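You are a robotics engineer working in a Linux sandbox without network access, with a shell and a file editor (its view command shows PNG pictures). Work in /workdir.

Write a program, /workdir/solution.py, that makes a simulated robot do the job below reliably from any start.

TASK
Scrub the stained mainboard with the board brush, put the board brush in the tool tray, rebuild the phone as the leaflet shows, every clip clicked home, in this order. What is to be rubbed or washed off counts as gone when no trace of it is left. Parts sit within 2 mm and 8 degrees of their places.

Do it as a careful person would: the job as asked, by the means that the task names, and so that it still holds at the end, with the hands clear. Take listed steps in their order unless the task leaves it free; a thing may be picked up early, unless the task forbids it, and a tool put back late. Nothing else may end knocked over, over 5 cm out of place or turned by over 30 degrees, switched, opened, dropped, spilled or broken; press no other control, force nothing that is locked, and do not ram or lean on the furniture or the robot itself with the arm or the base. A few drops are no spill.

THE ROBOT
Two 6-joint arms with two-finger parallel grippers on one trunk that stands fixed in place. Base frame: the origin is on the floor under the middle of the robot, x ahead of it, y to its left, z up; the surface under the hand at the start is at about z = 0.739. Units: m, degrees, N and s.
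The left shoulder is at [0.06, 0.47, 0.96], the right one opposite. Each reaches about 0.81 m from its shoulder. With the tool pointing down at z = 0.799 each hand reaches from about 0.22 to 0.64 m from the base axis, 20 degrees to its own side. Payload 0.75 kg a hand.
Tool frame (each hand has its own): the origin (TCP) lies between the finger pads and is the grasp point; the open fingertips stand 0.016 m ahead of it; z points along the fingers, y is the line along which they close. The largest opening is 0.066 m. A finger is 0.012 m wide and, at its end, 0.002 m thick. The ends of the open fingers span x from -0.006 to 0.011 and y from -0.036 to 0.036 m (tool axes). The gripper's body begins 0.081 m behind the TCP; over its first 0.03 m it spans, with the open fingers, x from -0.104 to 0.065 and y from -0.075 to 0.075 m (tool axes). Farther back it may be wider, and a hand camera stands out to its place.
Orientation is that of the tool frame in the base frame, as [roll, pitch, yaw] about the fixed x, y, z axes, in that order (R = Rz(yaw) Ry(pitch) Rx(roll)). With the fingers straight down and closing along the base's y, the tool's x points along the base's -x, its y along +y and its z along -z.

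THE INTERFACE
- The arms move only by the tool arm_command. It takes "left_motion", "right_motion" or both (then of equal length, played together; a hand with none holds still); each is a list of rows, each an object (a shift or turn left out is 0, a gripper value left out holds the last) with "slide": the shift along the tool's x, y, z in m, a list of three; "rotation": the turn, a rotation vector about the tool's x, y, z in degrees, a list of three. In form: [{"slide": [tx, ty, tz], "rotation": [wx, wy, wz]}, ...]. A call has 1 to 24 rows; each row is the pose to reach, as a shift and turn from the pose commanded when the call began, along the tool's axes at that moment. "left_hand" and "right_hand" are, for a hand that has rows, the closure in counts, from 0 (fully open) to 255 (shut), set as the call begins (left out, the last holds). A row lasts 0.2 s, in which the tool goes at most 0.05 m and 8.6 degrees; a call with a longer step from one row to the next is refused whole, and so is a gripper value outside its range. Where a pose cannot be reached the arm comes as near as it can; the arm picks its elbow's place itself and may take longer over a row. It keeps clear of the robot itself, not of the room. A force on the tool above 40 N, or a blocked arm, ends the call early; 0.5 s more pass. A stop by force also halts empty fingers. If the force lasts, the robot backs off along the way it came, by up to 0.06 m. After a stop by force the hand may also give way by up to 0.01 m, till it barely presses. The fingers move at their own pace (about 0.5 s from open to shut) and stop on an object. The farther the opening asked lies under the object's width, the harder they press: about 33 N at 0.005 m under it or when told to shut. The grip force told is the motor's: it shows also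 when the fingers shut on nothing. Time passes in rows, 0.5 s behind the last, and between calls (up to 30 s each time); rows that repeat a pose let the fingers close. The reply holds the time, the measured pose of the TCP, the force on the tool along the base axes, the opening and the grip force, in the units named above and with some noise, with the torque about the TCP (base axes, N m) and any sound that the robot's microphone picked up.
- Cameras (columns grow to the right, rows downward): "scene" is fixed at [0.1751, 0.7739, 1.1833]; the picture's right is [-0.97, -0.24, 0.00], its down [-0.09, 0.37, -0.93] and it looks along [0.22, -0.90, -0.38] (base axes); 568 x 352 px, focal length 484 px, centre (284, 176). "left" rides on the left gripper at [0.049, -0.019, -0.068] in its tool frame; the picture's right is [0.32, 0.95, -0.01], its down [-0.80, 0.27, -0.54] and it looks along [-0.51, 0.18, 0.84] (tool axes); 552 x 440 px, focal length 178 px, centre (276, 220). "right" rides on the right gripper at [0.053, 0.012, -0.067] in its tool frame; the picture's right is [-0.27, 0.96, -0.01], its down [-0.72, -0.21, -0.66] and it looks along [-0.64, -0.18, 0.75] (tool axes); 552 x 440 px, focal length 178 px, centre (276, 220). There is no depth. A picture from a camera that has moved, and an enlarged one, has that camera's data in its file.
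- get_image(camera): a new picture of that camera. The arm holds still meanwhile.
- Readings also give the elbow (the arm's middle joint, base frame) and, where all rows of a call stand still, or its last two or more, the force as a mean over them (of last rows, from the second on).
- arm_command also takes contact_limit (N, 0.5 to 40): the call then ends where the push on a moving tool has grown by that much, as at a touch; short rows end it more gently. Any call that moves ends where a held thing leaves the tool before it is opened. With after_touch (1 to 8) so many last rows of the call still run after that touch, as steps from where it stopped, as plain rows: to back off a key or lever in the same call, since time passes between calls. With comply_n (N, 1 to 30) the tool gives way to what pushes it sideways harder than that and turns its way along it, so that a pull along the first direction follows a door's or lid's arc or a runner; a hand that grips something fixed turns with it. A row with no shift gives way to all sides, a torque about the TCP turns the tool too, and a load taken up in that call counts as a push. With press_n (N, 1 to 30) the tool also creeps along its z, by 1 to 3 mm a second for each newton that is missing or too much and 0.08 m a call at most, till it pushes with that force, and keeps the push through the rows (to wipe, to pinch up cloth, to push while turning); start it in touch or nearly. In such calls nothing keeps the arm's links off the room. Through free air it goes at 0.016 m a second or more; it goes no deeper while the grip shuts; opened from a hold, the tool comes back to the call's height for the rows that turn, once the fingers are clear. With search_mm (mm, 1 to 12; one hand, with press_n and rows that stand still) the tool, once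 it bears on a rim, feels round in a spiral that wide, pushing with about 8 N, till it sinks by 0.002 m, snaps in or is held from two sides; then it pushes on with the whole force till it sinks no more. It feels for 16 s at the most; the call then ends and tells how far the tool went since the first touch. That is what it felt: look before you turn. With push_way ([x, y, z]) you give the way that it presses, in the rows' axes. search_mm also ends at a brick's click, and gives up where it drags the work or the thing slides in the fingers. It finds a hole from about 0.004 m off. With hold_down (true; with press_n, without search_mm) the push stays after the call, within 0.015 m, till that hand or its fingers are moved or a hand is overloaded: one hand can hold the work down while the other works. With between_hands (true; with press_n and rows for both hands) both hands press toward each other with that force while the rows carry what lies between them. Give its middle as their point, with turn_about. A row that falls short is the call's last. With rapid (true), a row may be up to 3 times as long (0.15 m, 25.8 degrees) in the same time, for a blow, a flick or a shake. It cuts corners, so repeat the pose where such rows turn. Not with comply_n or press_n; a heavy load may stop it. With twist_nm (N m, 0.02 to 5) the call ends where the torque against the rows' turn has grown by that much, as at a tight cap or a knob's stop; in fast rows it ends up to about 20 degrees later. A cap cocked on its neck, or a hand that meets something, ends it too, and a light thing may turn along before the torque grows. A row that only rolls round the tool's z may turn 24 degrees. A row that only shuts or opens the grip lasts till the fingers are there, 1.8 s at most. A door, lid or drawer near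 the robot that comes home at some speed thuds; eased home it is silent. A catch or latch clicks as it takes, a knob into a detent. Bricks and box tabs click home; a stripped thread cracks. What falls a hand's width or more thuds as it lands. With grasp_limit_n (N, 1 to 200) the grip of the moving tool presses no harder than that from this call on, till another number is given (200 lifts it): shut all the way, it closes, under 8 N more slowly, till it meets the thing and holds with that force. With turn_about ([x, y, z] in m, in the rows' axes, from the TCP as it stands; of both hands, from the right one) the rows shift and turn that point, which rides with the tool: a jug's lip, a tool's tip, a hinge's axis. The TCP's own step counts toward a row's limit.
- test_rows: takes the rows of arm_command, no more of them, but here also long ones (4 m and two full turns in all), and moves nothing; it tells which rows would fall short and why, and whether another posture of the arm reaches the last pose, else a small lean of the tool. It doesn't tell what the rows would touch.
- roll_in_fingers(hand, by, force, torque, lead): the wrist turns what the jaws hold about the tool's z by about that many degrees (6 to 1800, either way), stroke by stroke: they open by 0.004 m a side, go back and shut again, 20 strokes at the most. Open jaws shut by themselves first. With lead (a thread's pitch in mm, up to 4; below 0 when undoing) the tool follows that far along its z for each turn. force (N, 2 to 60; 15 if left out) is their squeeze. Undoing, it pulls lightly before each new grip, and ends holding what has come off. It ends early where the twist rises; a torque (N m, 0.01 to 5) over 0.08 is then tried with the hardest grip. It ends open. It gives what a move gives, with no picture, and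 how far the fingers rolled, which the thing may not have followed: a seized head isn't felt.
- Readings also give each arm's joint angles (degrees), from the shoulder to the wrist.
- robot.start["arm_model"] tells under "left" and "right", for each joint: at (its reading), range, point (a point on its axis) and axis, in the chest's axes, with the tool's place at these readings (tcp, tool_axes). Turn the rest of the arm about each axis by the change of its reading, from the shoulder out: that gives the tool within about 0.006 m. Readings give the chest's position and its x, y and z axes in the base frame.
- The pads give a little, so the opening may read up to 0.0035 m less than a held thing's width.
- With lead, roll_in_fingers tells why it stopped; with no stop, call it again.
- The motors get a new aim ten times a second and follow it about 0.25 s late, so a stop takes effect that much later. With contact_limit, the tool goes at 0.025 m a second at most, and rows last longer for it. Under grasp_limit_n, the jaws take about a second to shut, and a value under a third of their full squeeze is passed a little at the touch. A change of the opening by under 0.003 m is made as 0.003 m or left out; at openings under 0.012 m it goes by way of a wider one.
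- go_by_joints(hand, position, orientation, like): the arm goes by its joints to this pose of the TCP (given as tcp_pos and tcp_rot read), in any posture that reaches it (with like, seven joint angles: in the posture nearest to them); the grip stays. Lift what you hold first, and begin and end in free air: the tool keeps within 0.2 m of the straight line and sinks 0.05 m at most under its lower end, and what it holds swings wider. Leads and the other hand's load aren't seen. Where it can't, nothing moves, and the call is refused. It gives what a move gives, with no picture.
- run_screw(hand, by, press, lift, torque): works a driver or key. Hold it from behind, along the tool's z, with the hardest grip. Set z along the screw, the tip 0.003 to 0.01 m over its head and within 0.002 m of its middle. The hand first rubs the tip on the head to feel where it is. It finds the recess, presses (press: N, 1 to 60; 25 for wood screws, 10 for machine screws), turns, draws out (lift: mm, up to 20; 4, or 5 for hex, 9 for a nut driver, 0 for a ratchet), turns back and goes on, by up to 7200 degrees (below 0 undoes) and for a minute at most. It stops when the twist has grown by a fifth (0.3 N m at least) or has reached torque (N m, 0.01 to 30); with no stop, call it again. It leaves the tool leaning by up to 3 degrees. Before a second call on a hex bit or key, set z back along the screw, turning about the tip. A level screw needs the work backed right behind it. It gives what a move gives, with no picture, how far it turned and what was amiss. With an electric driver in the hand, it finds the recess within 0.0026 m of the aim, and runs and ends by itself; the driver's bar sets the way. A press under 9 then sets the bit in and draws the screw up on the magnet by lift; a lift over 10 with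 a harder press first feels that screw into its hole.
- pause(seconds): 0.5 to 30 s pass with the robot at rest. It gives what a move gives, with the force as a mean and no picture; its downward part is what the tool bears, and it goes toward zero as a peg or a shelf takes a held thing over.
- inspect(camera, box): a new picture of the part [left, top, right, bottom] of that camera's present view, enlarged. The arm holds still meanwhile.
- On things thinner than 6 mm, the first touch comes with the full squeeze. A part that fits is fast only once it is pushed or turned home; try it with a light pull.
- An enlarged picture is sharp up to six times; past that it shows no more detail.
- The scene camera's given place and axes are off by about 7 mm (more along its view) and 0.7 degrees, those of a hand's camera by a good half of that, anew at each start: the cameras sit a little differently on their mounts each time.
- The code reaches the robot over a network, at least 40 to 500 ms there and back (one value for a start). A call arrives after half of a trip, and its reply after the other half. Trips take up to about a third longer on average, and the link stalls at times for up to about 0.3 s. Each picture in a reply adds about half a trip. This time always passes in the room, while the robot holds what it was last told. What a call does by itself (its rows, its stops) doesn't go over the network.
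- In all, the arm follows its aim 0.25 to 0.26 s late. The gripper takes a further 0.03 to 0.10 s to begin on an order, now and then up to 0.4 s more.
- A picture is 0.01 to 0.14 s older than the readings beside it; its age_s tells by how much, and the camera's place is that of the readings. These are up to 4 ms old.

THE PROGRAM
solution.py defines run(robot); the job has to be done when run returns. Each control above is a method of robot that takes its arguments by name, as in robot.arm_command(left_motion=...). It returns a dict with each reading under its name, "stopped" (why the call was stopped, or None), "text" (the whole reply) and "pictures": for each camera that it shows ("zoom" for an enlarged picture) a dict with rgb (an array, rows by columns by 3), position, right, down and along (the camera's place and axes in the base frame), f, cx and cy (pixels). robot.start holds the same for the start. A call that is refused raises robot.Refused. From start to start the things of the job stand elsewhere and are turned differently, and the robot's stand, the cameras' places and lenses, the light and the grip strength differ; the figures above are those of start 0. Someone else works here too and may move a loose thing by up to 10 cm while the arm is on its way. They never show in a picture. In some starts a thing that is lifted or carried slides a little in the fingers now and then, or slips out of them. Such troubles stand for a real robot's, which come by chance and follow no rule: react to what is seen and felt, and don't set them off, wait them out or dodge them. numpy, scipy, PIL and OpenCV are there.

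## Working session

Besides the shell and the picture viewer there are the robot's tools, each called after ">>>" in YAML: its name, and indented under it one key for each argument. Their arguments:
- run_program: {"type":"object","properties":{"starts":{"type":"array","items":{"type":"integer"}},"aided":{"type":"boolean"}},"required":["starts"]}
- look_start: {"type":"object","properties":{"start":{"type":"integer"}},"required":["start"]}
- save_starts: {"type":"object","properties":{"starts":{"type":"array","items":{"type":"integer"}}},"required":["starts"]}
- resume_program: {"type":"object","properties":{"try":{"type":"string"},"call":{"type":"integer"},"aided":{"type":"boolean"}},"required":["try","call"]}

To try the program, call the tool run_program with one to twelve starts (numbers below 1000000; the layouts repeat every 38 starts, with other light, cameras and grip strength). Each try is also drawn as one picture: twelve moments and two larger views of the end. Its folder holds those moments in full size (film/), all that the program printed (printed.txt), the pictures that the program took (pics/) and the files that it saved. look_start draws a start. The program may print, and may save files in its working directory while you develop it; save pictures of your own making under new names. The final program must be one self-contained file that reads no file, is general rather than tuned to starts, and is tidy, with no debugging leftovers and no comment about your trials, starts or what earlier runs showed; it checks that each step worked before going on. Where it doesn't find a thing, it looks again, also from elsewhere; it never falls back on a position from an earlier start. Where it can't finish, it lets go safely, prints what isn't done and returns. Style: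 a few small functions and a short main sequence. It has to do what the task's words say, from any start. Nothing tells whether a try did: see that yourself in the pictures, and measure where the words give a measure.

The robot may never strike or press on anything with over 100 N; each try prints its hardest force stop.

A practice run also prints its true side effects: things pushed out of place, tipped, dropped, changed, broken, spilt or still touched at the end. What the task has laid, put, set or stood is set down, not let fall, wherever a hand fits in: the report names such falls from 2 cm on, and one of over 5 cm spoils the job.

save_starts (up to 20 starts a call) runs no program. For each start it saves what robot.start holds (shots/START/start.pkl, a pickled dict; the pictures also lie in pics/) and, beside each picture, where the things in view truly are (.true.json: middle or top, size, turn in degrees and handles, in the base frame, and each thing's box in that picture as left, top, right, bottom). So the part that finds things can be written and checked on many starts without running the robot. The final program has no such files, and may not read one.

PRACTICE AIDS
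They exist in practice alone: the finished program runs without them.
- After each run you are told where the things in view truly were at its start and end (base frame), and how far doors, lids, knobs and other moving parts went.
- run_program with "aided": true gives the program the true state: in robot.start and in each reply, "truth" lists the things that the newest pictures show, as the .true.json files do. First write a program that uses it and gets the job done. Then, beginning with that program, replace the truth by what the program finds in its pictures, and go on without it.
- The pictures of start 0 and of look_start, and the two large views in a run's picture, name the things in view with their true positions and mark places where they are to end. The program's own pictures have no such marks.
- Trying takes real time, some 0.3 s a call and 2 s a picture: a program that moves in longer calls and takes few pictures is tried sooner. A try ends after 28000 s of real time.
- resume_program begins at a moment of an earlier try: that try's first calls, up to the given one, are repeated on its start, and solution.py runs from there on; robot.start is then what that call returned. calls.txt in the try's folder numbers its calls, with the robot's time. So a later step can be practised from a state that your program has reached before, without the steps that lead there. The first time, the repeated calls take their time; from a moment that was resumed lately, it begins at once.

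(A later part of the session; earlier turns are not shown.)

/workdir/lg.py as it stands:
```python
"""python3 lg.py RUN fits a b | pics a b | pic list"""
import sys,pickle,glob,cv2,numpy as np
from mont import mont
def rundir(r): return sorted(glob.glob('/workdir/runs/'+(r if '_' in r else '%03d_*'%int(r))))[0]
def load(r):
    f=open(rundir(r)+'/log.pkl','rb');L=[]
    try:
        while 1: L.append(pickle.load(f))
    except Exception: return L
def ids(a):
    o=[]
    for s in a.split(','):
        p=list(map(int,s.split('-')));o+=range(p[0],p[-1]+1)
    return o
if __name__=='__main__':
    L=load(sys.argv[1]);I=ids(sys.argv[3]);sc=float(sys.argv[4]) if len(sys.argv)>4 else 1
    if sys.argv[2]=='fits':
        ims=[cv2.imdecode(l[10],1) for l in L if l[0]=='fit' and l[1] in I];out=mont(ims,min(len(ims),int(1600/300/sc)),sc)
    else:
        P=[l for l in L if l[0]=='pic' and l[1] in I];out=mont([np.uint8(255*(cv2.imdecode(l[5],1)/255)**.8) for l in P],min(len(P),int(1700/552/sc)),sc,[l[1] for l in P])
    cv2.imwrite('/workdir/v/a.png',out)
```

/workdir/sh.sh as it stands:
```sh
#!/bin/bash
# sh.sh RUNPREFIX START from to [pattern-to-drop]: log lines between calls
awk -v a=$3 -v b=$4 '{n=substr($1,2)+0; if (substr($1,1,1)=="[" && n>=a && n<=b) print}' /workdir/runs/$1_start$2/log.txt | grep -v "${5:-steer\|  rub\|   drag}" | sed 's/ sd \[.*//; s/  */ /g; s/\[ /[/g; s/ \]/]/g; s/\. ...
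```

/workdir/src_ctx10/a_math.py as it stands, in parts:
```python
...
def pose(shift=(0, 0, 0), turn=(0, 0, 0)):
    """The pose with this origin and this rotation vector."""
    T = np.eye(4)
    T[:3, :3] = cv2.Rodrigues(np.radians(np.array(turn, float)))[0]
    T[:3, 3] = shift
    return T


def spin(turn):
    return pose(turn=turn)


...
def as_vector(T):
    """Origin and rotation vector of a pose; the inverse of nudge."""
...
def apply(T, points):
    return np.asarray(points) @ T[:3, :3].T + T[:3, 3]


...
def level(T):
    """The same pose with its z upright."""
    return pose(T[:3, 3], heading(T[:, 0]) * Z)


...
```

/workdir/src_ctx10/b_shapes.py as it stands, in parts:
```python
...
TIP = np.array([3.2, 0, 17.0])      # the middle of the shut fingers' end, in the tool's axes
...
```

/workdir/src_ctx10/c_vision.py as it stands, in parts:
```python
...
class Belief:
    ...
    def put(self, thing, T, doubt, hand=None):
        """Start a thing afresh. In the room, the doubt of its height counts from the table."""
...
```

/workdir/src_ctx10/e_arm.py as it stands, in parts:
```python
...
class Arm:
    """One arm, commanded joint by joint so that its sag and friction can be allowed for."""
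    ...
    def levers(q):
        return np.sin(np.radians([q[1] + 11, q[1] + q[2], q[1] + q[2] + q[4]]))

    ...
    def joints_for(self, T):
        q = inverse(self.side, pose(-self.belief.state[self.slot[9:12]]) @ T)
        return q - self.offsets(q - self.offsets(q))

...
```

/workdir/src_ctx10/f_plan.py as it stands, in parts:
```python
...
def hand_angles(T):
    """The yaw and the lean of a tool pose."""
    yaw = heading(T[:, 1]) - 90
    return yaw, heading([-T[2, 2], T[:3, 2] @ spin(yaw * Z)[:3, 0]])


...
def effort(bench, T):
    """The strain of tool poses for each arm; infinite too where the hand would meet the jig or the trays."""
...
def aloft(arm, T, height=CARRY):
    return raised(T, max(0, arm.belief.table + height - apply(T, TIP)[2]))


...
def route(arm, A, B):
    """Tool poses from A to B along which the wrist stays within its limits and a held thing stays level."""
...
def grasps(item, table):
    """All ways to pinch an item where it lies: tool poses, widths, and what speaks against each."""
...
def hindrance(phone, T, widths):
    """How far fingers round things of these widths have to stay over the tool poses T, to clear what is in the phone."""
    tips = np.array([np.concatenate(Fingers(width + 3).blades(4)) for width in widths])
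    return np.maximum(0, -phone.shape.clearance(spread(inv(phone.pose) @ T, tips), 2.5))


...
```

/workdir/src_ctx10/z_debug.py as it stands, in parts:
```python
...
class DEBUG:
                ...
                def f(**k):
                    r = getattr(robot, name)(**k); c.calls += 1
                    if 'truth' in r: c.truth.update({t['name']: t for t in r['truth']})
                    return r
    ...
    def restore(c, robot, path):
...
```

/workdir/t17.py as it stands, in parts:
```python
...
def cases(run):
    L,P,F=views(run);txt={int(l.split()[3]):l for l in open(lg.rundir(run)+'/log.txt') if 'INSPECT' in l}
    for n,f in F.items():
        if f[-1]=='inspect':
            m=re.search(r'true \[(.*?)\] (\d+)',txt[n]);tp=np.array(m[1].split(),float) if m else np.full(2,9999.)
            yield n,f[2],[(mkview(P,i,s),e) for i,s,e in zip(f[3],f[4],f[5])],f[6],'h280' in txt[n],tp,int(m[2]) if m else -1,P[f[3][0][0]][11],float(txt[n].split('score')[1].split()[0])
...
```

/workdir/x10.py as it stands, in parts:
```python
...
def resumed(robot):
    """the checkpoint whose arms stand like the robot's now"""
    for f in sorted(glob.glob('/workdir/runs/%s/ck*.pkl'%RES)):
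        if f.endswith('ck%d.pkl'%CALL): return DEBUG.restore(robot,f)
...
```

```bash
cd /workdir && cat off.py | head -30; cat > t30.py <<'E'
"""all picks of a run: python3 t30.py RUNprefix [name] [bad]"""
from off import *
import sys,re,glob
for d in sorted(glob.glob('runs/'+sys.argv[1]+'*')):
    L=lg.load(d[5:]);M={l[1]:l for l in L if l[0]=='move'};ks=sorted(M)
    lines=[(int(re.match(r'\[(\d+)',l)[1]),l.split('] ',1)[1].strip()) for l in open(d+'/log.txt') if re.match(r'\[\d+ \d+s\]',l)]
    for i,(n,l) in enumerate(lines):
        if l.startswith('plan'): plan=l;feel=''
        if l.startswith('FEEL'): feel=re.search(r'(-?\d+\.\d+) lean',l)[1]
        if l.startswith('before'): low=re.search(r'low (\S+)',l)[1];bv=np.array(re.search(r'\[(.*?)\]',l)[1].split(),float)
        if l.startswith('SHUT'):
            if len(sys.argv)>2 and not re.search(sys.argv[2],l): continue
            a,b=M[ks[ks.index(n)-1]],M[n];u=spin(hand_angles(a[6])[0]*Z)[:3,:3]
            mv=(apply(b[6],TIP)-apply(a[6],TIP))@u
            out='ok'
            for n2,l2 in lines[i:]:
                if l2.startswith('TROUBLE'): out='+%d '%(n2-n)+re.sub(r'stopped in row \d+ \(\w+ hand\): the held thing ','',l2[8:])[:30];break
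                if l2.startswith(('MISFIT','INSPECT','CHECKP')): break
            if len(sys.argv)>3 and out=='ok': continue
            print(d.split('start')[1],n,l[5:].replace(' camera','').replace('board ','')[:30],'lean%d'%round(hand_angles(a[6])[1]),'S' if 'STOP' in plan else 'D','feel',feel,'low',low,'y%.1f'%bv[1],'mv',*['%.1f'%v for v in mv],'L %.1f %.1f'%tuple((a[3]-a[4])[1:3]),out)
E
python3 t30.py 040 'selfie|coin|earp|finger'
```

```text
"""offline helpers: rebuild views from a run's log"""
from solution import *
import lg
def views(run):
    L=lg.load(run);P={l[1]:l for l in L if l[0]=='pic'};Fs={l[1]:l for l in L if l[0]=='fit'}
    return L,P,Fs
def mkview(P,ids,screens=()):
    v=View()
    for i in ids: p=P[i];v.add(dict(f=p[2],cx=p[3],cy=p[4],rgb=cv2.imdecode(p[5],1)[...,::-1]))
    v.screens=list(screens);v.ids=ids;return v
import glob
def bench(run):
    """the bench after the survey, with its scans' pictures, and the truth"""
    L,P,Fs=views(run);sc=[l for l in L if l[0]=='scans'][0]
    b=DEBUG.restore(None,sorted(glob.glob(lg.rundir(run)+'/ck*.pkl'),key=lambda f:int(f.split('ck')[-1][:-4]))[0])[0]
    return b,P,sc[1],sc[2]
def eye_of(b,p):
    A=[a for a in b.arms if a.side==p[6]][0];return A.pose_at(p[7])@A.mount
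def true_pose(b,truth,n):
    def tp(t): return pose(np.r_[(t.get('centre') or t['top'])[:2],t['foot_top_z'][0] if 'foot_top_z' in t else t['top'][2]-.004]*1000,t['yaw']*Z)
    return level(b.phone.pose)@inv(tp(truth['phone frame']))@tp(truth[n])
112 383 selfie 7.0 of 7.8 lean11 D feel 0.32 low 0.49 y0.8 mv -0.0 -0.0 -0.0 L -1.2 -0.4 ok
112 517 coin motor 8.6 of 9.8 lean-9 D feel 0.02 low 1.70 y0.2 mv -2.2 -1.2 -1.6 L -0.3 -0.5 ok
112 645 earpiece 13.3 of 13.8 lean10 D feel -0.12 low 1.58 y0.5 mv -0.2 -0.5 -1.3 L -0.3 -0.5 ok
112 2131 fingerprint sensor 10.9 of 11. lean-1 D feel -0.15 low 0.09 y0.3 mv 0.4 -0.2 0.1 L -1.8 -0.6 ok
76 335 selfie 0.6 of 7.8 lean15 D feel 0.96 low 1.06 y-0.3 mv 3.3 0.3 5.6 L -2.4 -0.5 +0 the fingers missed the selfie 
76 363 selfie 7.2 of 7.8 lean16 D feel 0.86 low 1.24 y-0.1 mv 0.6 0.3 -0.5 L -0.6 -0.5 ok
76 472 coin motor 8.0 of 9.8 lean25 D feel 0.10 low 0.99 y-0.2 mv 0.0 0.0 0.0 L -1.6 -0.4 ok
76 583 earpiece 13.1 of 13.8 lean35 D feel -0.16 low 0.91 y-0.8 mv -0.1 0.0 -0.0 L -0.5 -0.5 ok
77 355 selfie 7.2 of 7.8 lean20 D feel 0.55 low 1.34 y0.0 mv 0.4 0.4 -0.0 L -0.5 -0.4 +5 left the tool; the commanded p
77 746 coin motor 8.0 of 9.8 lean21 D feel 0.46 low 1.12 y-0.3 mv -0.5 0.7 -0.5 L -1.4 -0.4 ok
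77 857 earpiece 13.2 of 13.8 lean20 D feel 0.14 low 1.45 y0.4 mv 0.9 0.1 3.2 L -2.5 -0.4 ok
77 2182 fingerprint sensor 11.2 of 11. lean26 D feel -0.24 low -0.21 y0.3 mv 0.0 -0.3 -0.5 L -0.4 -0.3 ok
77 2275 fingerprint sensor 10.8 of 11. lean20 D feel  low 0.07 y0.2 mv 0.3 -0.7 0.0 L -1.4 -0.8 +3 left the tool; the commanded p
77 2311 fingerprint sensor 10.8 of 11. lean21 D feel  low 0.13 y0.1 mv -0.1 0.1 0.0 L -1.2 -1.0 ok
79 663 selfie 6.9 of 7.8 lean11 S feel 0.12 low 0.70 y0.2 mv -2.2 0.1 -1.5 L -0.5 -0.5 ok
79 700 selfie 6.9 of 7.8 lean36 D feel 1.51 low 0.65 y0.0 mv -0.5 1.2 -0.2 L -1.7 -0.4 ok
79 817 coin motor 8.7 of 9.8 lean30 D feel 0.45 low 1.10 y0.5 mv -0.3 -0.4 -0.3 L -0.5 -0.4 ok
79 1003 earpiece 6.2 of 7.4 lean34 D feel 0.02 low 1.23 y-0.3 mv 0.7 0.6 0.3 L -1.3 -0.4 ok
79 2909 fingerprint sensor 10.8 of 11. lean35 D feel 0.68 low 0.14 y-0.2 mv -0.7 0.8 -0.4 L -1.2 -0.7 ok
80 412 selfie 6.8 of 7.8 lean25 D feel -0.01 low 0.80 y-0.6 mv 0.4 0.6 0.2 L -1.4 -0.4 ok
80 519 coin motor 8.9 of 9.8 lean25 D feel 0.01 low 1.35 y0.4 mv -0.4 -0.2 -0.2 L -1.3 -0.5 ok
80 615 earpiece 6.3 of 7.4 lean20 D feel 0.03 low 1.63 y-0.7 mv -0.2 -0.1 -0.2 L -1.4 -0.5 ok
80 2327 fingerprint sensor 11.0 of 11. lean25 D feel 0.18 low -0.06 y-0.4 mv 0.6 -0.2 0.1 L -1.0 -0.3 ok
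81 351 selfie 6.8 of 7.8 lean25 D feel 0.84 low 1.02 y-0.1 mv 0.7 0.1 0.2 L -1.4 -0.4 ok
81 578 selfie 6.8 of 7.8 lean26 S feel  low 2.53 y-0.2 mv 0.4 -0.8 -0.1 L -0.2 -0.6 ok
81 618 selfie 6.8 of 7.8 lean20 D feel 0.16 low 0.99 y0.2 mv 0.1 -1.4 -0.0 L -0.1 -0.5 ok
81 728 coin motor 0.0 of 9.8 lean28 D feel -0.40 low 1.77 y0.5 mv -0.7 0.2 -0.7 L -1.7 0.1 +0 the fingers missed the coin mo
81 760 coin motor 5.9 of 9.8 lean30 D feel -0.31 low 1.12 y-0.2 mv 0.3 -0.1 1.1 L -1.8 -0.5 +3 left the tool; the commanded p
81 795 coin motor 8.3 of 9.8 lean-27 D feel -0.22 low 1.22 y-0.0 mv -0.2 -0.4 0.1 L -1.4 -0.5 +19 left the tool; the commanded p
81 1300 earpiece 6.7 of 7.4 lean32 S feel -0.08 low 0.87 y0.6 mv 0.6 -0.9 0.5 L -1.5 -0.5 ok
81 1331 earpiece 13.1 of 13.8 lean26 D feel 0.33 low 1.08 y0.0 mv 1.2 -0.0 0.5 L -1.4 -0.5 +55 stopped in row 1 (left hand): 
81 4013 fingerprint sensor 11.0 of 11. lean32 D feel -0.01 low -0.12 y-0.5 mv -1.5 -0.6 -0.3 L -1.2 -0.2 ok
86 368 selfie 6.7 of 7.8 lean20 D feel 0.74 low 0.80 y0.1 mv 1.7 -0.9 0.7 L -1.3 -0.4 +5 left the tool; the commanded p
86 420 selfie 5.5 of 7.8 lean20 D feel 2.75 low 0.69 y0.4 mv -0.2 0.1 -0.1 L -1.5 -0.4 +2 left the tool; the commanded p
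86 458 selfie 6.9 of 7.8 lean-35 D feel 0.17 low 0.56 y0.6 mv -1.0 -0.2 2.2 L -2.3 -0.4 ok
86 568 coin motor 0.0 of 9.8 lean20 D feel 0.22 low 1.07 y0.7 mv 0.3 -1.1 1.5 L -2.4 -0.5 +0 the fingers missed the coin mo
86 973 earpiece 13.2 of 13.8 lean30 D feel -0.16 low 1.49 y0.7 mv 0.5 -1.6 0.4 L -1.3 -0.6 ok
86 2686 fingerprint sensor 10.9 of 11. lean20 D feel 0.32 low -0.03 y0.9 mv 0.9 -0.5 1.2 L -2.0 -0.7 ok
87 704 selfie 6.8 of 7.8 lean15 D feel 0.23 low 0.75 y-0.1 mv -0.5 -0.3 -2.2 L -0.4 -0.5 ok
87 835 coin motor 8.8 of 9.8 lean20 D feel 0.04 low 1.45 y-0.3 mv 0.7 0.6 0.0 L -1.3 -0.4 ok
87 954 earpiece 13.2 of 13.8 lean10 D feel 0.10 low 3.28 y0.9 mv -0.7 -0.6 -2.6 L -0.4 -0.6 ok
87 2188 fingerprint sensor 11.2 of 11. lean19 D feel 0.11 low 0.18 y-0.0 mv 0.6 -0.6 0.3 L -1.0 -0.7 ok
89 664 selfie 6.7 of 7.8 lean20 S feel 0.99 low 1.32 y-0.4 mv -0.6 1.1 -0.4 L -1.4 -0.5 ok
89 697 selfie 7.0 of 7.8 lean19 D feel 1.32 low 1.32 y-0.2 mv -0.2 -0.0 -0.1 L -1.4 -0.5 ok
89 982 coin motor 8.8 of 9.8 lean10 S feel 0.27 low 0.89 y0.0 mv -0.0 0.0 -0.2 L -0.5 -0.4 ok
89 1016 coin motor 9.0 of 9.8 lean15 D feel 1.40 low 1.43 y0.3 mv 1.3 0.3 0.6 L -2.4 -0.2 ok
89 1212 earpiece 6.5 of 7.4 lean25 S feel 0.03 low 1.49 y-0.0 mv -1.5 0.8 -1.5 L -1.5 -0.5 ok
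89 1257 earpiece 13.0 of 13.8 lean20 D feel 0.09 low 1.39 y0.8 mv 0.2 0.2 0.7 L -2.3 -0.5 +2 left the tool; the commanded p
89 1306 earpiece 6.5 of 7.4 lean10 S feel -0.25 low 1.59 y0.0 mv -2.3 -0.6 -1.8 L -0.4 -0.6 ok
89 1342 earpiece 13.2 of 13.8 lean16 D feel 0.50 low 1.20 y0.5 mv 0.5 -1.2 -1.3 L -0.3 -0.4 ok
89 2950 fingerprint sensor 0.3 of 11.6 lean32 D feel -0.57 low -0.19 y-0.1 mv 1.0 0.1 3.5 L -2.6 -0.2 +0 the fingers missed the fingerp
89 2985 fingerprint sensor 10.7 of 11. lean-31 D feel -0.98 low -0.05 y0.6 mv 2.3 -0.4 -2.4 L -0.3 -1.0 ok
90 360 selfie 7.0 of 7.8 lean30 D feel 0.60 low 1.17 y0.5 mv 0.7 -0.5 0.2 L -0.4 -0.5 ok
90 633 selfie 6.8 of 7.8 lean34 D feel  low 1.71 y-0.8 mv 0.0 -0.0 0.1 L -0.5 -0.4 ok
90 718 coin motor 8.7 of 9.8 lean25 D feel 0.16 low 1.45 y0.1 mv -0.3 -0.6 0.5 L -2.4 -0.3 ok
90 842 earpiece 6.3 of 7.4 lean-31 S feel 0.57 low 0.79 y0.4 mv -0.6 0.6 -0.4 L -1.4 -0.6 ok
90 880 earpiece 13.1 of 13.8 lean-29 D feel 0.44 low 0.99 y0.9 mv -0.1 -0.1 0.3 L -2.0 -0.6 ok
90 2485 fingerprint sensor 11.0 of 11. lean34 D feel 0.11 low 0.00 y0.4 mv 0.0 -0.1 -1.1 L -0.6 -0.8 ok
96 415 selfie 7.0 of 7.8 lean9 D feel 0.84 low 0.89 y0.9 mv 0.6 -0.9 0.0 L -1.4 -0.4 ok
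96 722 selfie 6.7 of 7.8 lean20 D feel  low 1.13 y-0.1 mv 0.9 0.1 0.6 L -0.5 -0.4 +2 left the tool; the commanded p
96 766 selfie 6.6 of 7.8 lean-11 D feel  low 1.13 y-0.6 mv -4.0 -0.1 0.2 L -0.0 -0.5 +128 stopped in row 1 (left hand): 
96 937 selfie 7.0 of 7.8 lean-30 S feel  low 2.81 y0.3 mv 1.6 -0.8 1.9 L -1.5 -0.4 ok
96 973 selfie 6.9 of 7.8 lean10 D feel 0.00 low 1.16 y-0.5 mv -0.5 -0.4 -0.1 L -1.2 -0.3 ok
96 1228 coin motor 0.0 of 9.8 lean20 D feel -0.11 low 1.02 y-0.7 mv 0.8 0.5 0.3 L -1.3 -0.3 +0 the fingers missed the coin mo
96 1274 coin motor 0.0 of 9.8 lean-13 D feel 1.79 low 3.56 y0.0 mv 0.5 -0.3 0.6 L -2.0 -0.4 +0 the fingers missed the coin mo
96 1302 coin motor 9.0 of 9.8 lean-21 D feel 0.51 low 1.18 y-0.2 mv -1.4 -0.1 0.8 L -1.3 -0.6 ok
96 1391 earpiece 13.1 of 13.8 lean12 D feel -0.39 low 0.63 y0.0 mv -0.6 -0.7 -0.5 L -1.2 -0.6 ok
96 2726 fingerprint sensor 10.9 of 11. lean10 D feel 0.12 low -0.06 y0.0 mv 0.7 -0.7 -0.2 L -0.3 -0.4 ok
97 1210 selfie 5.5 of 7.8 lean5 S feel 0.76 low 0.63 y-0.0 mv 2.2 -0.6 2.8 L -2.5 -0.4 +0 the fingers missed the selfie 
97 1245 selfie 7.0 of 7.8 lean5 S feel 0.66 low 0.98 y-0.1 mv 1.0 0.1 0.0 L -1.5 -0.4 ok
97 1283 selfie 7.0 of 7.8 lean0 S feel 0.24 low 0.55 y0.4 mv -0.3 -0.1 0.0 L -1.1 -0.3 +3 left the tool; the commanded p
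97 1320 selfie 7.0 of 7.8 lean20 S feel  low 3.35 y0.1 mv -0.6 -0.2 -0.2 L -1.1 -0.3 ok
97 1355 selfie 7.0 of 7.8 lean0 S feel 0.45 low 1.17 y0.1 mv 0.2 -0.3 0.1 L -1.8 -0.2 ok
97 1391 selfie 7.0 of 7.8 lean0 S feel 0.33 low 1.28 y-0.0 mv -0.3 0.1 -0.0 L -1.2 -0.3 +2 stopped in row 3 (left hand): 
97 1441 selfie 5.5 of 7.8 lean0 S feel 1.31 low 0.61 y0.4 mv 1.4 -2.7 2.5 L -2.6 -0.4 +3 left the tool; the commanded p
97 1483 selfie 7.0 of 7.8 lean0 S feel -0.21 low 0.94 y-0.2 mv 0.2 -1.1 0.0 L -1.3 -0.4 ok
97 1523 selfie 7.0 of 7.8 lean0 S feel 0.20 low 1.05 y0.1 mv 0.4 0.0 1.0 L -2.1 -0.4 ok
97 1561 selfie 7.0 of 7.8 lean0 S feel 0.76 low 1.39 y-0.5 mv 0.4 0.5 0.1 L -1.8 -0.3 ok
97 1601 selfie 7.0 of 7.8 lean0 S feel 0.24 low 0.61 y-0.5 mv -0.8 1.2 0.2 L -1.3 -0.3 ok
97 1641 selfie 7.0 of 7.8 lean0 S feel 0.60 low 0.55 y-0.5 mv 1.0 0.3 1.6 L -1.8 -0.3 ok
97 1680 selfie 7.0 of 7.8 lean1 S feel 0.37 low 0.58 y0.6 mv -1.3 -1.7 -0.7 L -0.3 -0.4 ok
97 1716 selfie 7.0 of 7.8 lean1 S feel 0.44 low 1.20 y-0.0 mv 0.1 0.2 0.7 L -1.8 -0.2 +2 left the tool; the commanded p
97 1754 selfie 7.0 of 7.8 lean0 S feel 0.23 low 0.78 y0.3 mv -0.6 0.8 -0.5 L -0.1 -0.6 ok
97 1802 selfie 7.0 of 7.8 lean1 S feel 0.43 low 0.86 y-0.3 mv -0.2 -0.3 -0.6 L -0.2 -0.4 ok
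97 1838 selfie 7.0 of 7.8 lean0 S feel 0.32 low 0.94 y-0.1 mv 0.6 -0.6 0.4 L -1.6 -0.3 ok
97 1876 selfie 7.0 of 7.8 lean0 S feel 0.47 low 1.30 y0.3 mv -0.3 0.3 -0.1 L -1.1 -0.3 ok
97 1917 selfie 7.0 of 7.8 lean0 S feel 0.59 low 0.79 y0.6 mv 0.7 0.2 -0.2 L -1.8 -0.3 ok
97 1954 selfie 7.0 of 7.8 lean0 S feel 0.67 low 0.88 y0.2 mv 0.1 -0.1 0.0 L -1.2 -0.4 +3 left the tool; the commanded p
97 1995 coin motor 0.0 of 9.8 lean25 D feel 1.73 low 1.78 y0.1 mv 0.1 -0.3 0.1 L -2.1 -0.4 +0 the fingers missed the coin mo
97 2027 coin motor 8.3 of 9.8 lean25 D feel 1.32 low 0.94 y-0.6 mv -0.2 1.4 -0.0 L -1.5 -0.3 ok
97 2146 earpiece 0.0 of 7.4 lean30 D feel 0.13 low 1.69 y-0.2 mv 1.2 -1.6 1.8 L -1.5 -0.1 +0 the fingers missed the earpiec
97 2183 earpiece 6.3 of 7.4 lean-30 D feel 0.30 low 0.86 y-0.8 mv -0.7 0.4 0.4 L -1.5 -0.4 ok
97 7691 fingerprint sensor 0.0 of 11.6 lean35 D feel 0.33 low 0.25 y-0.9 mv 2.2 0.4 4.4 L -2.6 -0.5 +0 the fingers missed the fingerp
97 7725 fingerprint sensor 10.7 of 11. lean35 D feel 0.40 low 0.09 y-0.2 mv -0.1 0.8 -0.1 L -1.4 -0.6 +2 left the tool; the commanded p
97 7759 fingerprint sensor 11.0 of 11. lean34 D feel 0.46 low 0.04 y-0.3 mv 0.5 0.4 -1.0 L -0.4 -0.6 ok
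```

```bash
cd /workdir && cat > t31.py <<'E'
"""joint motion in calls whose command is unchanged"""
from off import *
import sys,pickle
R=[]
for d in sorted(glob.glob('runs/'+sys.argv[1]+'*')):
    M=[l for l in lg.load(d[5:]) if l[0]=='move']
    for a,b in zip(M,M[1:]):
        if a[2]==b[2] and abs(a[3]-b[3]).max()<1e-6:
            centre=Arm.SAG@Arm.levers(a[4])
            R.append(np.r_[a[3]-a[4]-centre,b[4]-a[4],a[9],b[9],b[7]-a[7],b[1]-a[1]])
R=np.array(R);np.save('/tmp/R31.npy',R)
for nm,k in (('shut',R[:,13]<R[:,12]-1),('open',R[:,13]>R[:,12]+1)):
    r=R[k];print(nm,len(r),'sd',r[:,6:12].std(0),'still',(abs(r[:,6:12]).max(1)<.06).mean())
    for j in range(6):
        e=np.quantile(r[:,j],[0,.05,.15,.3,.5,.7,.85,.95,1]);print('  j%d'%(j+1),*['%.2f:%.2f(%.2f)'%(r[m,j].mean(),r[m,6+j].mean(),r[m,6+j].std()) for lo,hi in zip(e,e[1:]) for m in [(r[:,j]>=lo)&(r[:,j]<=hi)]])
E
python3 t31.py 040
```

```text
shut 518 sd [0.07 0.12 0.12 0.22 0.25 0.2 ] still 0.04826254826254826
  j1 -0.16:-0.01(0.05) -0.05:-0.00(0.08) -0.02:-0.00(0.08) -0.00:0.01(0.07) 0.01:-0.00(0.04) 0.04:0.02(0.11) 0.09:0.02(0.06) 0.20:0.01(0.03)
  j2 -1.03:-0.21(0.14) -0.83:-0.15(0.15) -0.44:-0.03(0.06) 0.06:-0.01(0.03) 0.62:0.04(0.07) 0.94:0.08(0.09) 1.11:0.08(0.10) 1.55:0.12(0.13)
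  j3 -0.63:-0.05(0.13) -0.34:-0.07(0.16) -0.16:-0.02(0.18) -0.05:-0.01(0.10) 0.00:-0.01(0.09) 0.05:0.00(0.08) 0.19:-0.01(0.11) 0.47:0.03(0.11)
  j4 -0.48:-0.30(0.26) -0.25:-0.21(0.25) -0.13:-0.04(0.17) -0.04:-0.03(0.13) 0.04:0.03(0.17) 0.13:0.08(0.17) 0.25:0.18(0.18) 0.47:0.28(0.21)
  j5 -0.75:-0.31(0.31) -0.35:-0.18(0.27) -0.21:-0.10(0.19) -0.11:-0.06(0.16) -0.01:0.04(0.17) 0.11:0.06(0.20) 0.24:0.14(0.22) 0.46:0.32(0.25)
  j6 -0.47:-0.35(0.22) -0.25:-0.11(0.16) -0.09:-0.04(0.11) 0.00:-0.00(0.10) 0.08:0.01(0.14) 0.16:0.03(0.17) 0.29:0.12(0.17) 0.58:0.34(0.32)
open 490 sd [0.04 0.09 0.13 0.17 0.25 0.13] still 0.08775510204081632
  j1 -0.17:-0.02(0.06) -0.05:-0.00(0.05) -0.01:-0.01(0.02) -0.00:-0.00(0.03) 0.01:0.00(0.04) 0.03:0.00(0.04) 0.06:-0.00(0.02) 0.15:0.01(0.05)
  j2 -1.13:-0.13(0.17) -0.79:-0.05(0.10) 0.01:-0.00(0.02) 0.59:0.02(0.04) 0.90:0.04(0.07) 1.04:0.06(0.09) 1.26:0.03(0.07) 1.51:0.02(0.05)
  j3 -0.68:-0.04(0.10) -0.43:-0.06(0.20) -0.28:-0.04(0.11) -0.21:-0.00(0.08) -0.07:-0.02(0.12) 0.08:-0.04(0.15) 0.32:0.01(0.07) 0.51:0.04(0.19)
  j4 -0.41:-0.20(0.15) -0.17:-0.11(0.19) -0.07:-0.03(0.13) -0.01:-0.02(0.12) 0.02:-0.01(0.13) 0.11:0.03(0.17) 0.19:0.06(0.16) 0.33:0.16(0.28)
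  j5 -0.61:-0.21(0.43) -0.40:-0.11(0.22) -0.26:-0.04(0.26) -0.11:0.03(0.22) 0.00:-0.00(0.21) 0.10:0.07(0.21) 0.21:0.08(0.21) 0.46:0.15(0.30)
  j6 -0.39:-0.18(0.26) -0.19:-0.06(0.19) -0.06:-0.00(0.12) -0.00:-0.01(0.06) 0.06:0.00(0.05) 0.14:0.00(0.06) 0.24:0.03(0.10) 0.51:0.16(0.20)
```

```bash
cd /workdir
./sh.sh 040 97 1180 1530 'steer\|fit\|load\|before\|rose\|FEEL\|TEXT' | head -40; ./sh.sh 040 97 2760 2960 'steer\|fit\|load\|before\|rose\|FEEL\|TEXT' | head -18
```

```text
[1184] INSPECT 129 selfie h51 score 1.60 like 0.82 [566.3 190.1 12.6] off 1 tilt 1 yaw 168 true [561 194.] 0 -102.0
[1191] plan selfie left STOP [-12 5.] [-105 5.] 7.85 cost 3.4
[1210] SHUT selfie 5.5 of 7.8
[1210] TROUBLE the fingers missed the selfie
[1219] INSPECT 134 selfie h51 score 1.61 like 0.83 [566 189.3 12.7] off 1 tilt 1 yaw -1 true [560 193.] 0 -91.0
[1226] plan selfie left STOP [-1 5.] [15 5.] 7.85 cost 3.3
[1245] SHUT selfie 7.0 of 7.8
[1257] INSPECT 140 selfie h51 score 1.60 like 0.8 [316.3 141.9 0.3] off 0 tilt 1 yaw 15 true [312 143.] 0 -75.0
[1264] plan selfie left STOP [-75 0.] [-75 0.] 7.85 cost 3.2
[1283] SHUT selfie 7.0 of 7.8
[1286] TROUBLE stopped in row 6 (left hand): the held thing left the tool; the commanded pose is now the measured one
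[1295] INSPECT 146 selfie h51 score 1.36 like 0.57 [343.4 92.1 3.] off 16 tilt 90 yaw -118 true [337 95.] 90 62.0
[1302] plan selfie left STOP [-28 20.] [-56 -35.] 7.85 cost 4.7
[1320] SHUT selfie 7.0 of 7.8
[1333] INSPECT 152 selfie h51 score 1.64 like 0.83 [301 119.9 0.2] off 4 tilt 1 yaw 125 true [296 121.] 0 35.0
[1340] plan selfie left STOP [-55 0.] [-105 0.] 7.85 cost 3.3
[1355] SHUT selfie 7.0 of 7.8
[1367] INSPECT 158 selfie h51 score 1.58 like 0.8 [300.3 82 0.2] off 0 tilt 1 yaw -15 true [296 83.] 0 -15.0
[1374] plan selfie left STOP [-105 0.] [-60 0.] 7.85 cost 3.2
[1391] SHUT selfie 7.0 of 7.8
[1393] TROUBLE stopped in row 3 (left hand): the force on the tool passed its limit at 40 N (the readings are from after the stop); the comm
[1406] INSPECT 164 selfie h51 score 1.60 like 0.82 [320.5 0.2 -0.6] off 1 tilt 1 yaw 121 true [317 1.] 0 31.0
[1413] plan selfie right STOP [-239 0.] [75 0.] 7.85 cost 3.3
[1441] SHUT selfie 5.5 of 7.8
[1444] TROUBLE stopped in row 3 (right hand): the held thing left the tool; the commanded pose is now the measured one
[1453] INSPECT 170 selfie h51 score 1.60 like 0.78 [323.3 2.1 0.4] off 2 tilt 1 yaw -160 true [320 3.] 0 21.0
[1460] plan selfie left STOP [20 0.] [-105 0.] 7.85 cost 3.4
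[1483] SHUT selfie 7.0 of 7.8
[1496] INSPECT 176 selfie h51 score 1.60 like 0.8 [298.1 81.7 0.1] off 0 tilt 1 yaw 75 true [294 83.] 0 -105.0
[1503] plan selfie left STOP [-15 0.] [-60 0.] 7.85 cost 3.2
[1523] SHUT selfie 7.0 of 7.8
[2763] SHUT wide 10.3 of 10.8
[2775] INSPECT 363 wide h54 score 1.59 like 0.85 [298.9 142.6 -0.1] off 1 tilt 2 yaw 121 true [294 145.] 0 -149.0
[2782] plan wide left STOP [31 0.] [-75 0.] 10.75 cost 2.9
[2800] SHUT wide 10.0 of 10.8
[2804] TROUBLE stopped in row 20 (left hand): the held thing left the tool; the commanded pose is now the measured one
[2813] INSPECT 369 wide h54 score 0.06 like 0.23 [370 118 37.1] off 21 tilt 31 yaw -81 true [360 141.] 0 -157.0
[2826] INSPECT 370 wide h280 score 0.82 like 0.52 [322.5 92 -1.] off 3 tilt 46 yaw -57 true [360 141.] 0 -157.0
[2832] INSPECT 371 wide h280 score 0.52 like 0.49 [437.6 108.5 10.1] off 2 tilt 15 yaw 90 true [360 141.] 0 -157.0
[2838] INSPECT 372 wide h280 score 1.58 like 0.79 [364.5 137.4 -1.1] off 1 tilt 3 yaw -158 true [360 141.] 0 -157.0
[2844] INSPECT 373 wide h54 score 1.56 like 0.79 [365 138.4 -0.2] off 1 tilt 2 yaw 112 true [360 141.] 0 -157.0
[2851] plan wide left STOP [22 0.] [-60 0.] 10.75 cost 2.9
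[2872] SHUT wide 10.3 of 10.8
[2885] INSPECT 379 wide h54 score 1.62 like 0.86 [300.7 140.8 -0.4] off 0 tilt 2 yaw 31 true [295 143.] 0 121.0
[2892] plan wide left STOP [-59 0.] [-75 0.] 10.75 cost 2.8
[2912] SHUT wide 10.3 of 10.8
[2925] INSPECT 385 wide h54 score 1.59 like 0.83 [360 100.1 -0.3] off 0 tilt 2 yaw 105 true [355 103.] 0 106.0
[2932] plan wide left STOP [15 0.] [-60 0.] 10.75 cost 2.9
[2948] SHUT wide 10.3 of 10.8
```

```bash
cd /workdir && ls runs/040_start97/ck* | xargs -n1 basename | tr '\n' ' '; cat > /tmp/p1.py <<'E'
import sys;sys.path.insert(0,'/workdir')
from off import *
def ck(run,k):
    for f in sorted(glob.glob('/workdir/runs/%s/ck*.pkl'%run),key=lambda f:int(f.split('ck')[-1][:-4])):
        b,kk=DEBUG.restore(None,f)
        if kk==k: return b
b=ck('040_start97',2)
print(as_vector(b.phone.pose),b.belief.table)
it=b.parts[0];it.clutter=lambda p:0
b.belief.put(it,pose([300,82,b.belief.table],-15*Z),np.ones(6))
goals=[b.phone.pose@s for s in it.seats]
starts,widths,against=grasps(it,b.belief.table)
ends=np.array(goals)[:,None]@inv(level(it.pose))@starts
cost=effort(b,ends)+(hindrance(b.phone,ends,widths)/3)**2+(effort(b,starts)+against)[:,None]
for a,e,g in list(zip(*np.unravel_index(np.argsort(cost,None)[:6],cost.shape))):
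    arm=b.arms[a];print(arm.side,'%.1f'%cost[a,e,g],np.round(hand_angles(starts[g])),np.round(hand_angles(ends[e,g])),against[g],np.round(arm.joints_for(starts[g])),np.round(arm.joints_for(ends[e,g])),bool(route(arm,aloft(arm,starts[g]),aloft(arm,ends[e,g]))))
c=effort(b,ends)+(hindrance(b.phone,ends,widths)/3)**2
print(c.min((1,2)))
E
python3 /tmp/p1.py
```

```text
ck1163.pkl ck169.pkl ck1960.pkl ck2104.pkl ck2339.pkl ck345.pkl ck4866.pkl ck6222.pkl ck6328.pkl ck6456.pkl ck6652.pkl ck6896.pkl ck7009.pkl ck7640.pkl ck7841.pkl ck8626.pkl ck9151.pkl [530.66 -59.07 751.24   0.     0.01 -99.81] 731.5603948854807
left 4.1 [-105.  -35.] [-190.  -35.] 0.0 [ 66.  59.  61. -19.  91. -34.] [  49.   64.   47.  -29.   48. -124.] True
left 4.1 [-15. -35.] [-190.  -35.] 0.0 [48. 60. 59. 21. 93. 28.] [  49.   64.   47.  -29.   48. -124.] True
left 4.4 [75. 35.] [-10.  35.] 0.0 [ 66.  58.  63. -19.  91. 146.] [ 49.  64.  44. -28.  49.  54.] True
left 4.4 [-195.   35.] [-10.  35.] 0.0 [  49.   59.   61.   21.   93. -152.] [ 49.  64.  44. -28.  49.  54.] True
left 4.5 [75. 40.] [-10.  40.] 0.0 [ 67.  62.  57. -21.  97. 146.] [ 50.  62.  51. -38.  44.  63.] True
left 4.6 [-195.   40.] [-10.  40.] 0.0 [  48.   63.   54.   23.   99. -152.] [ 50.  62.  51. -38.  44.  63.] True
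[1.01 0.94]
```

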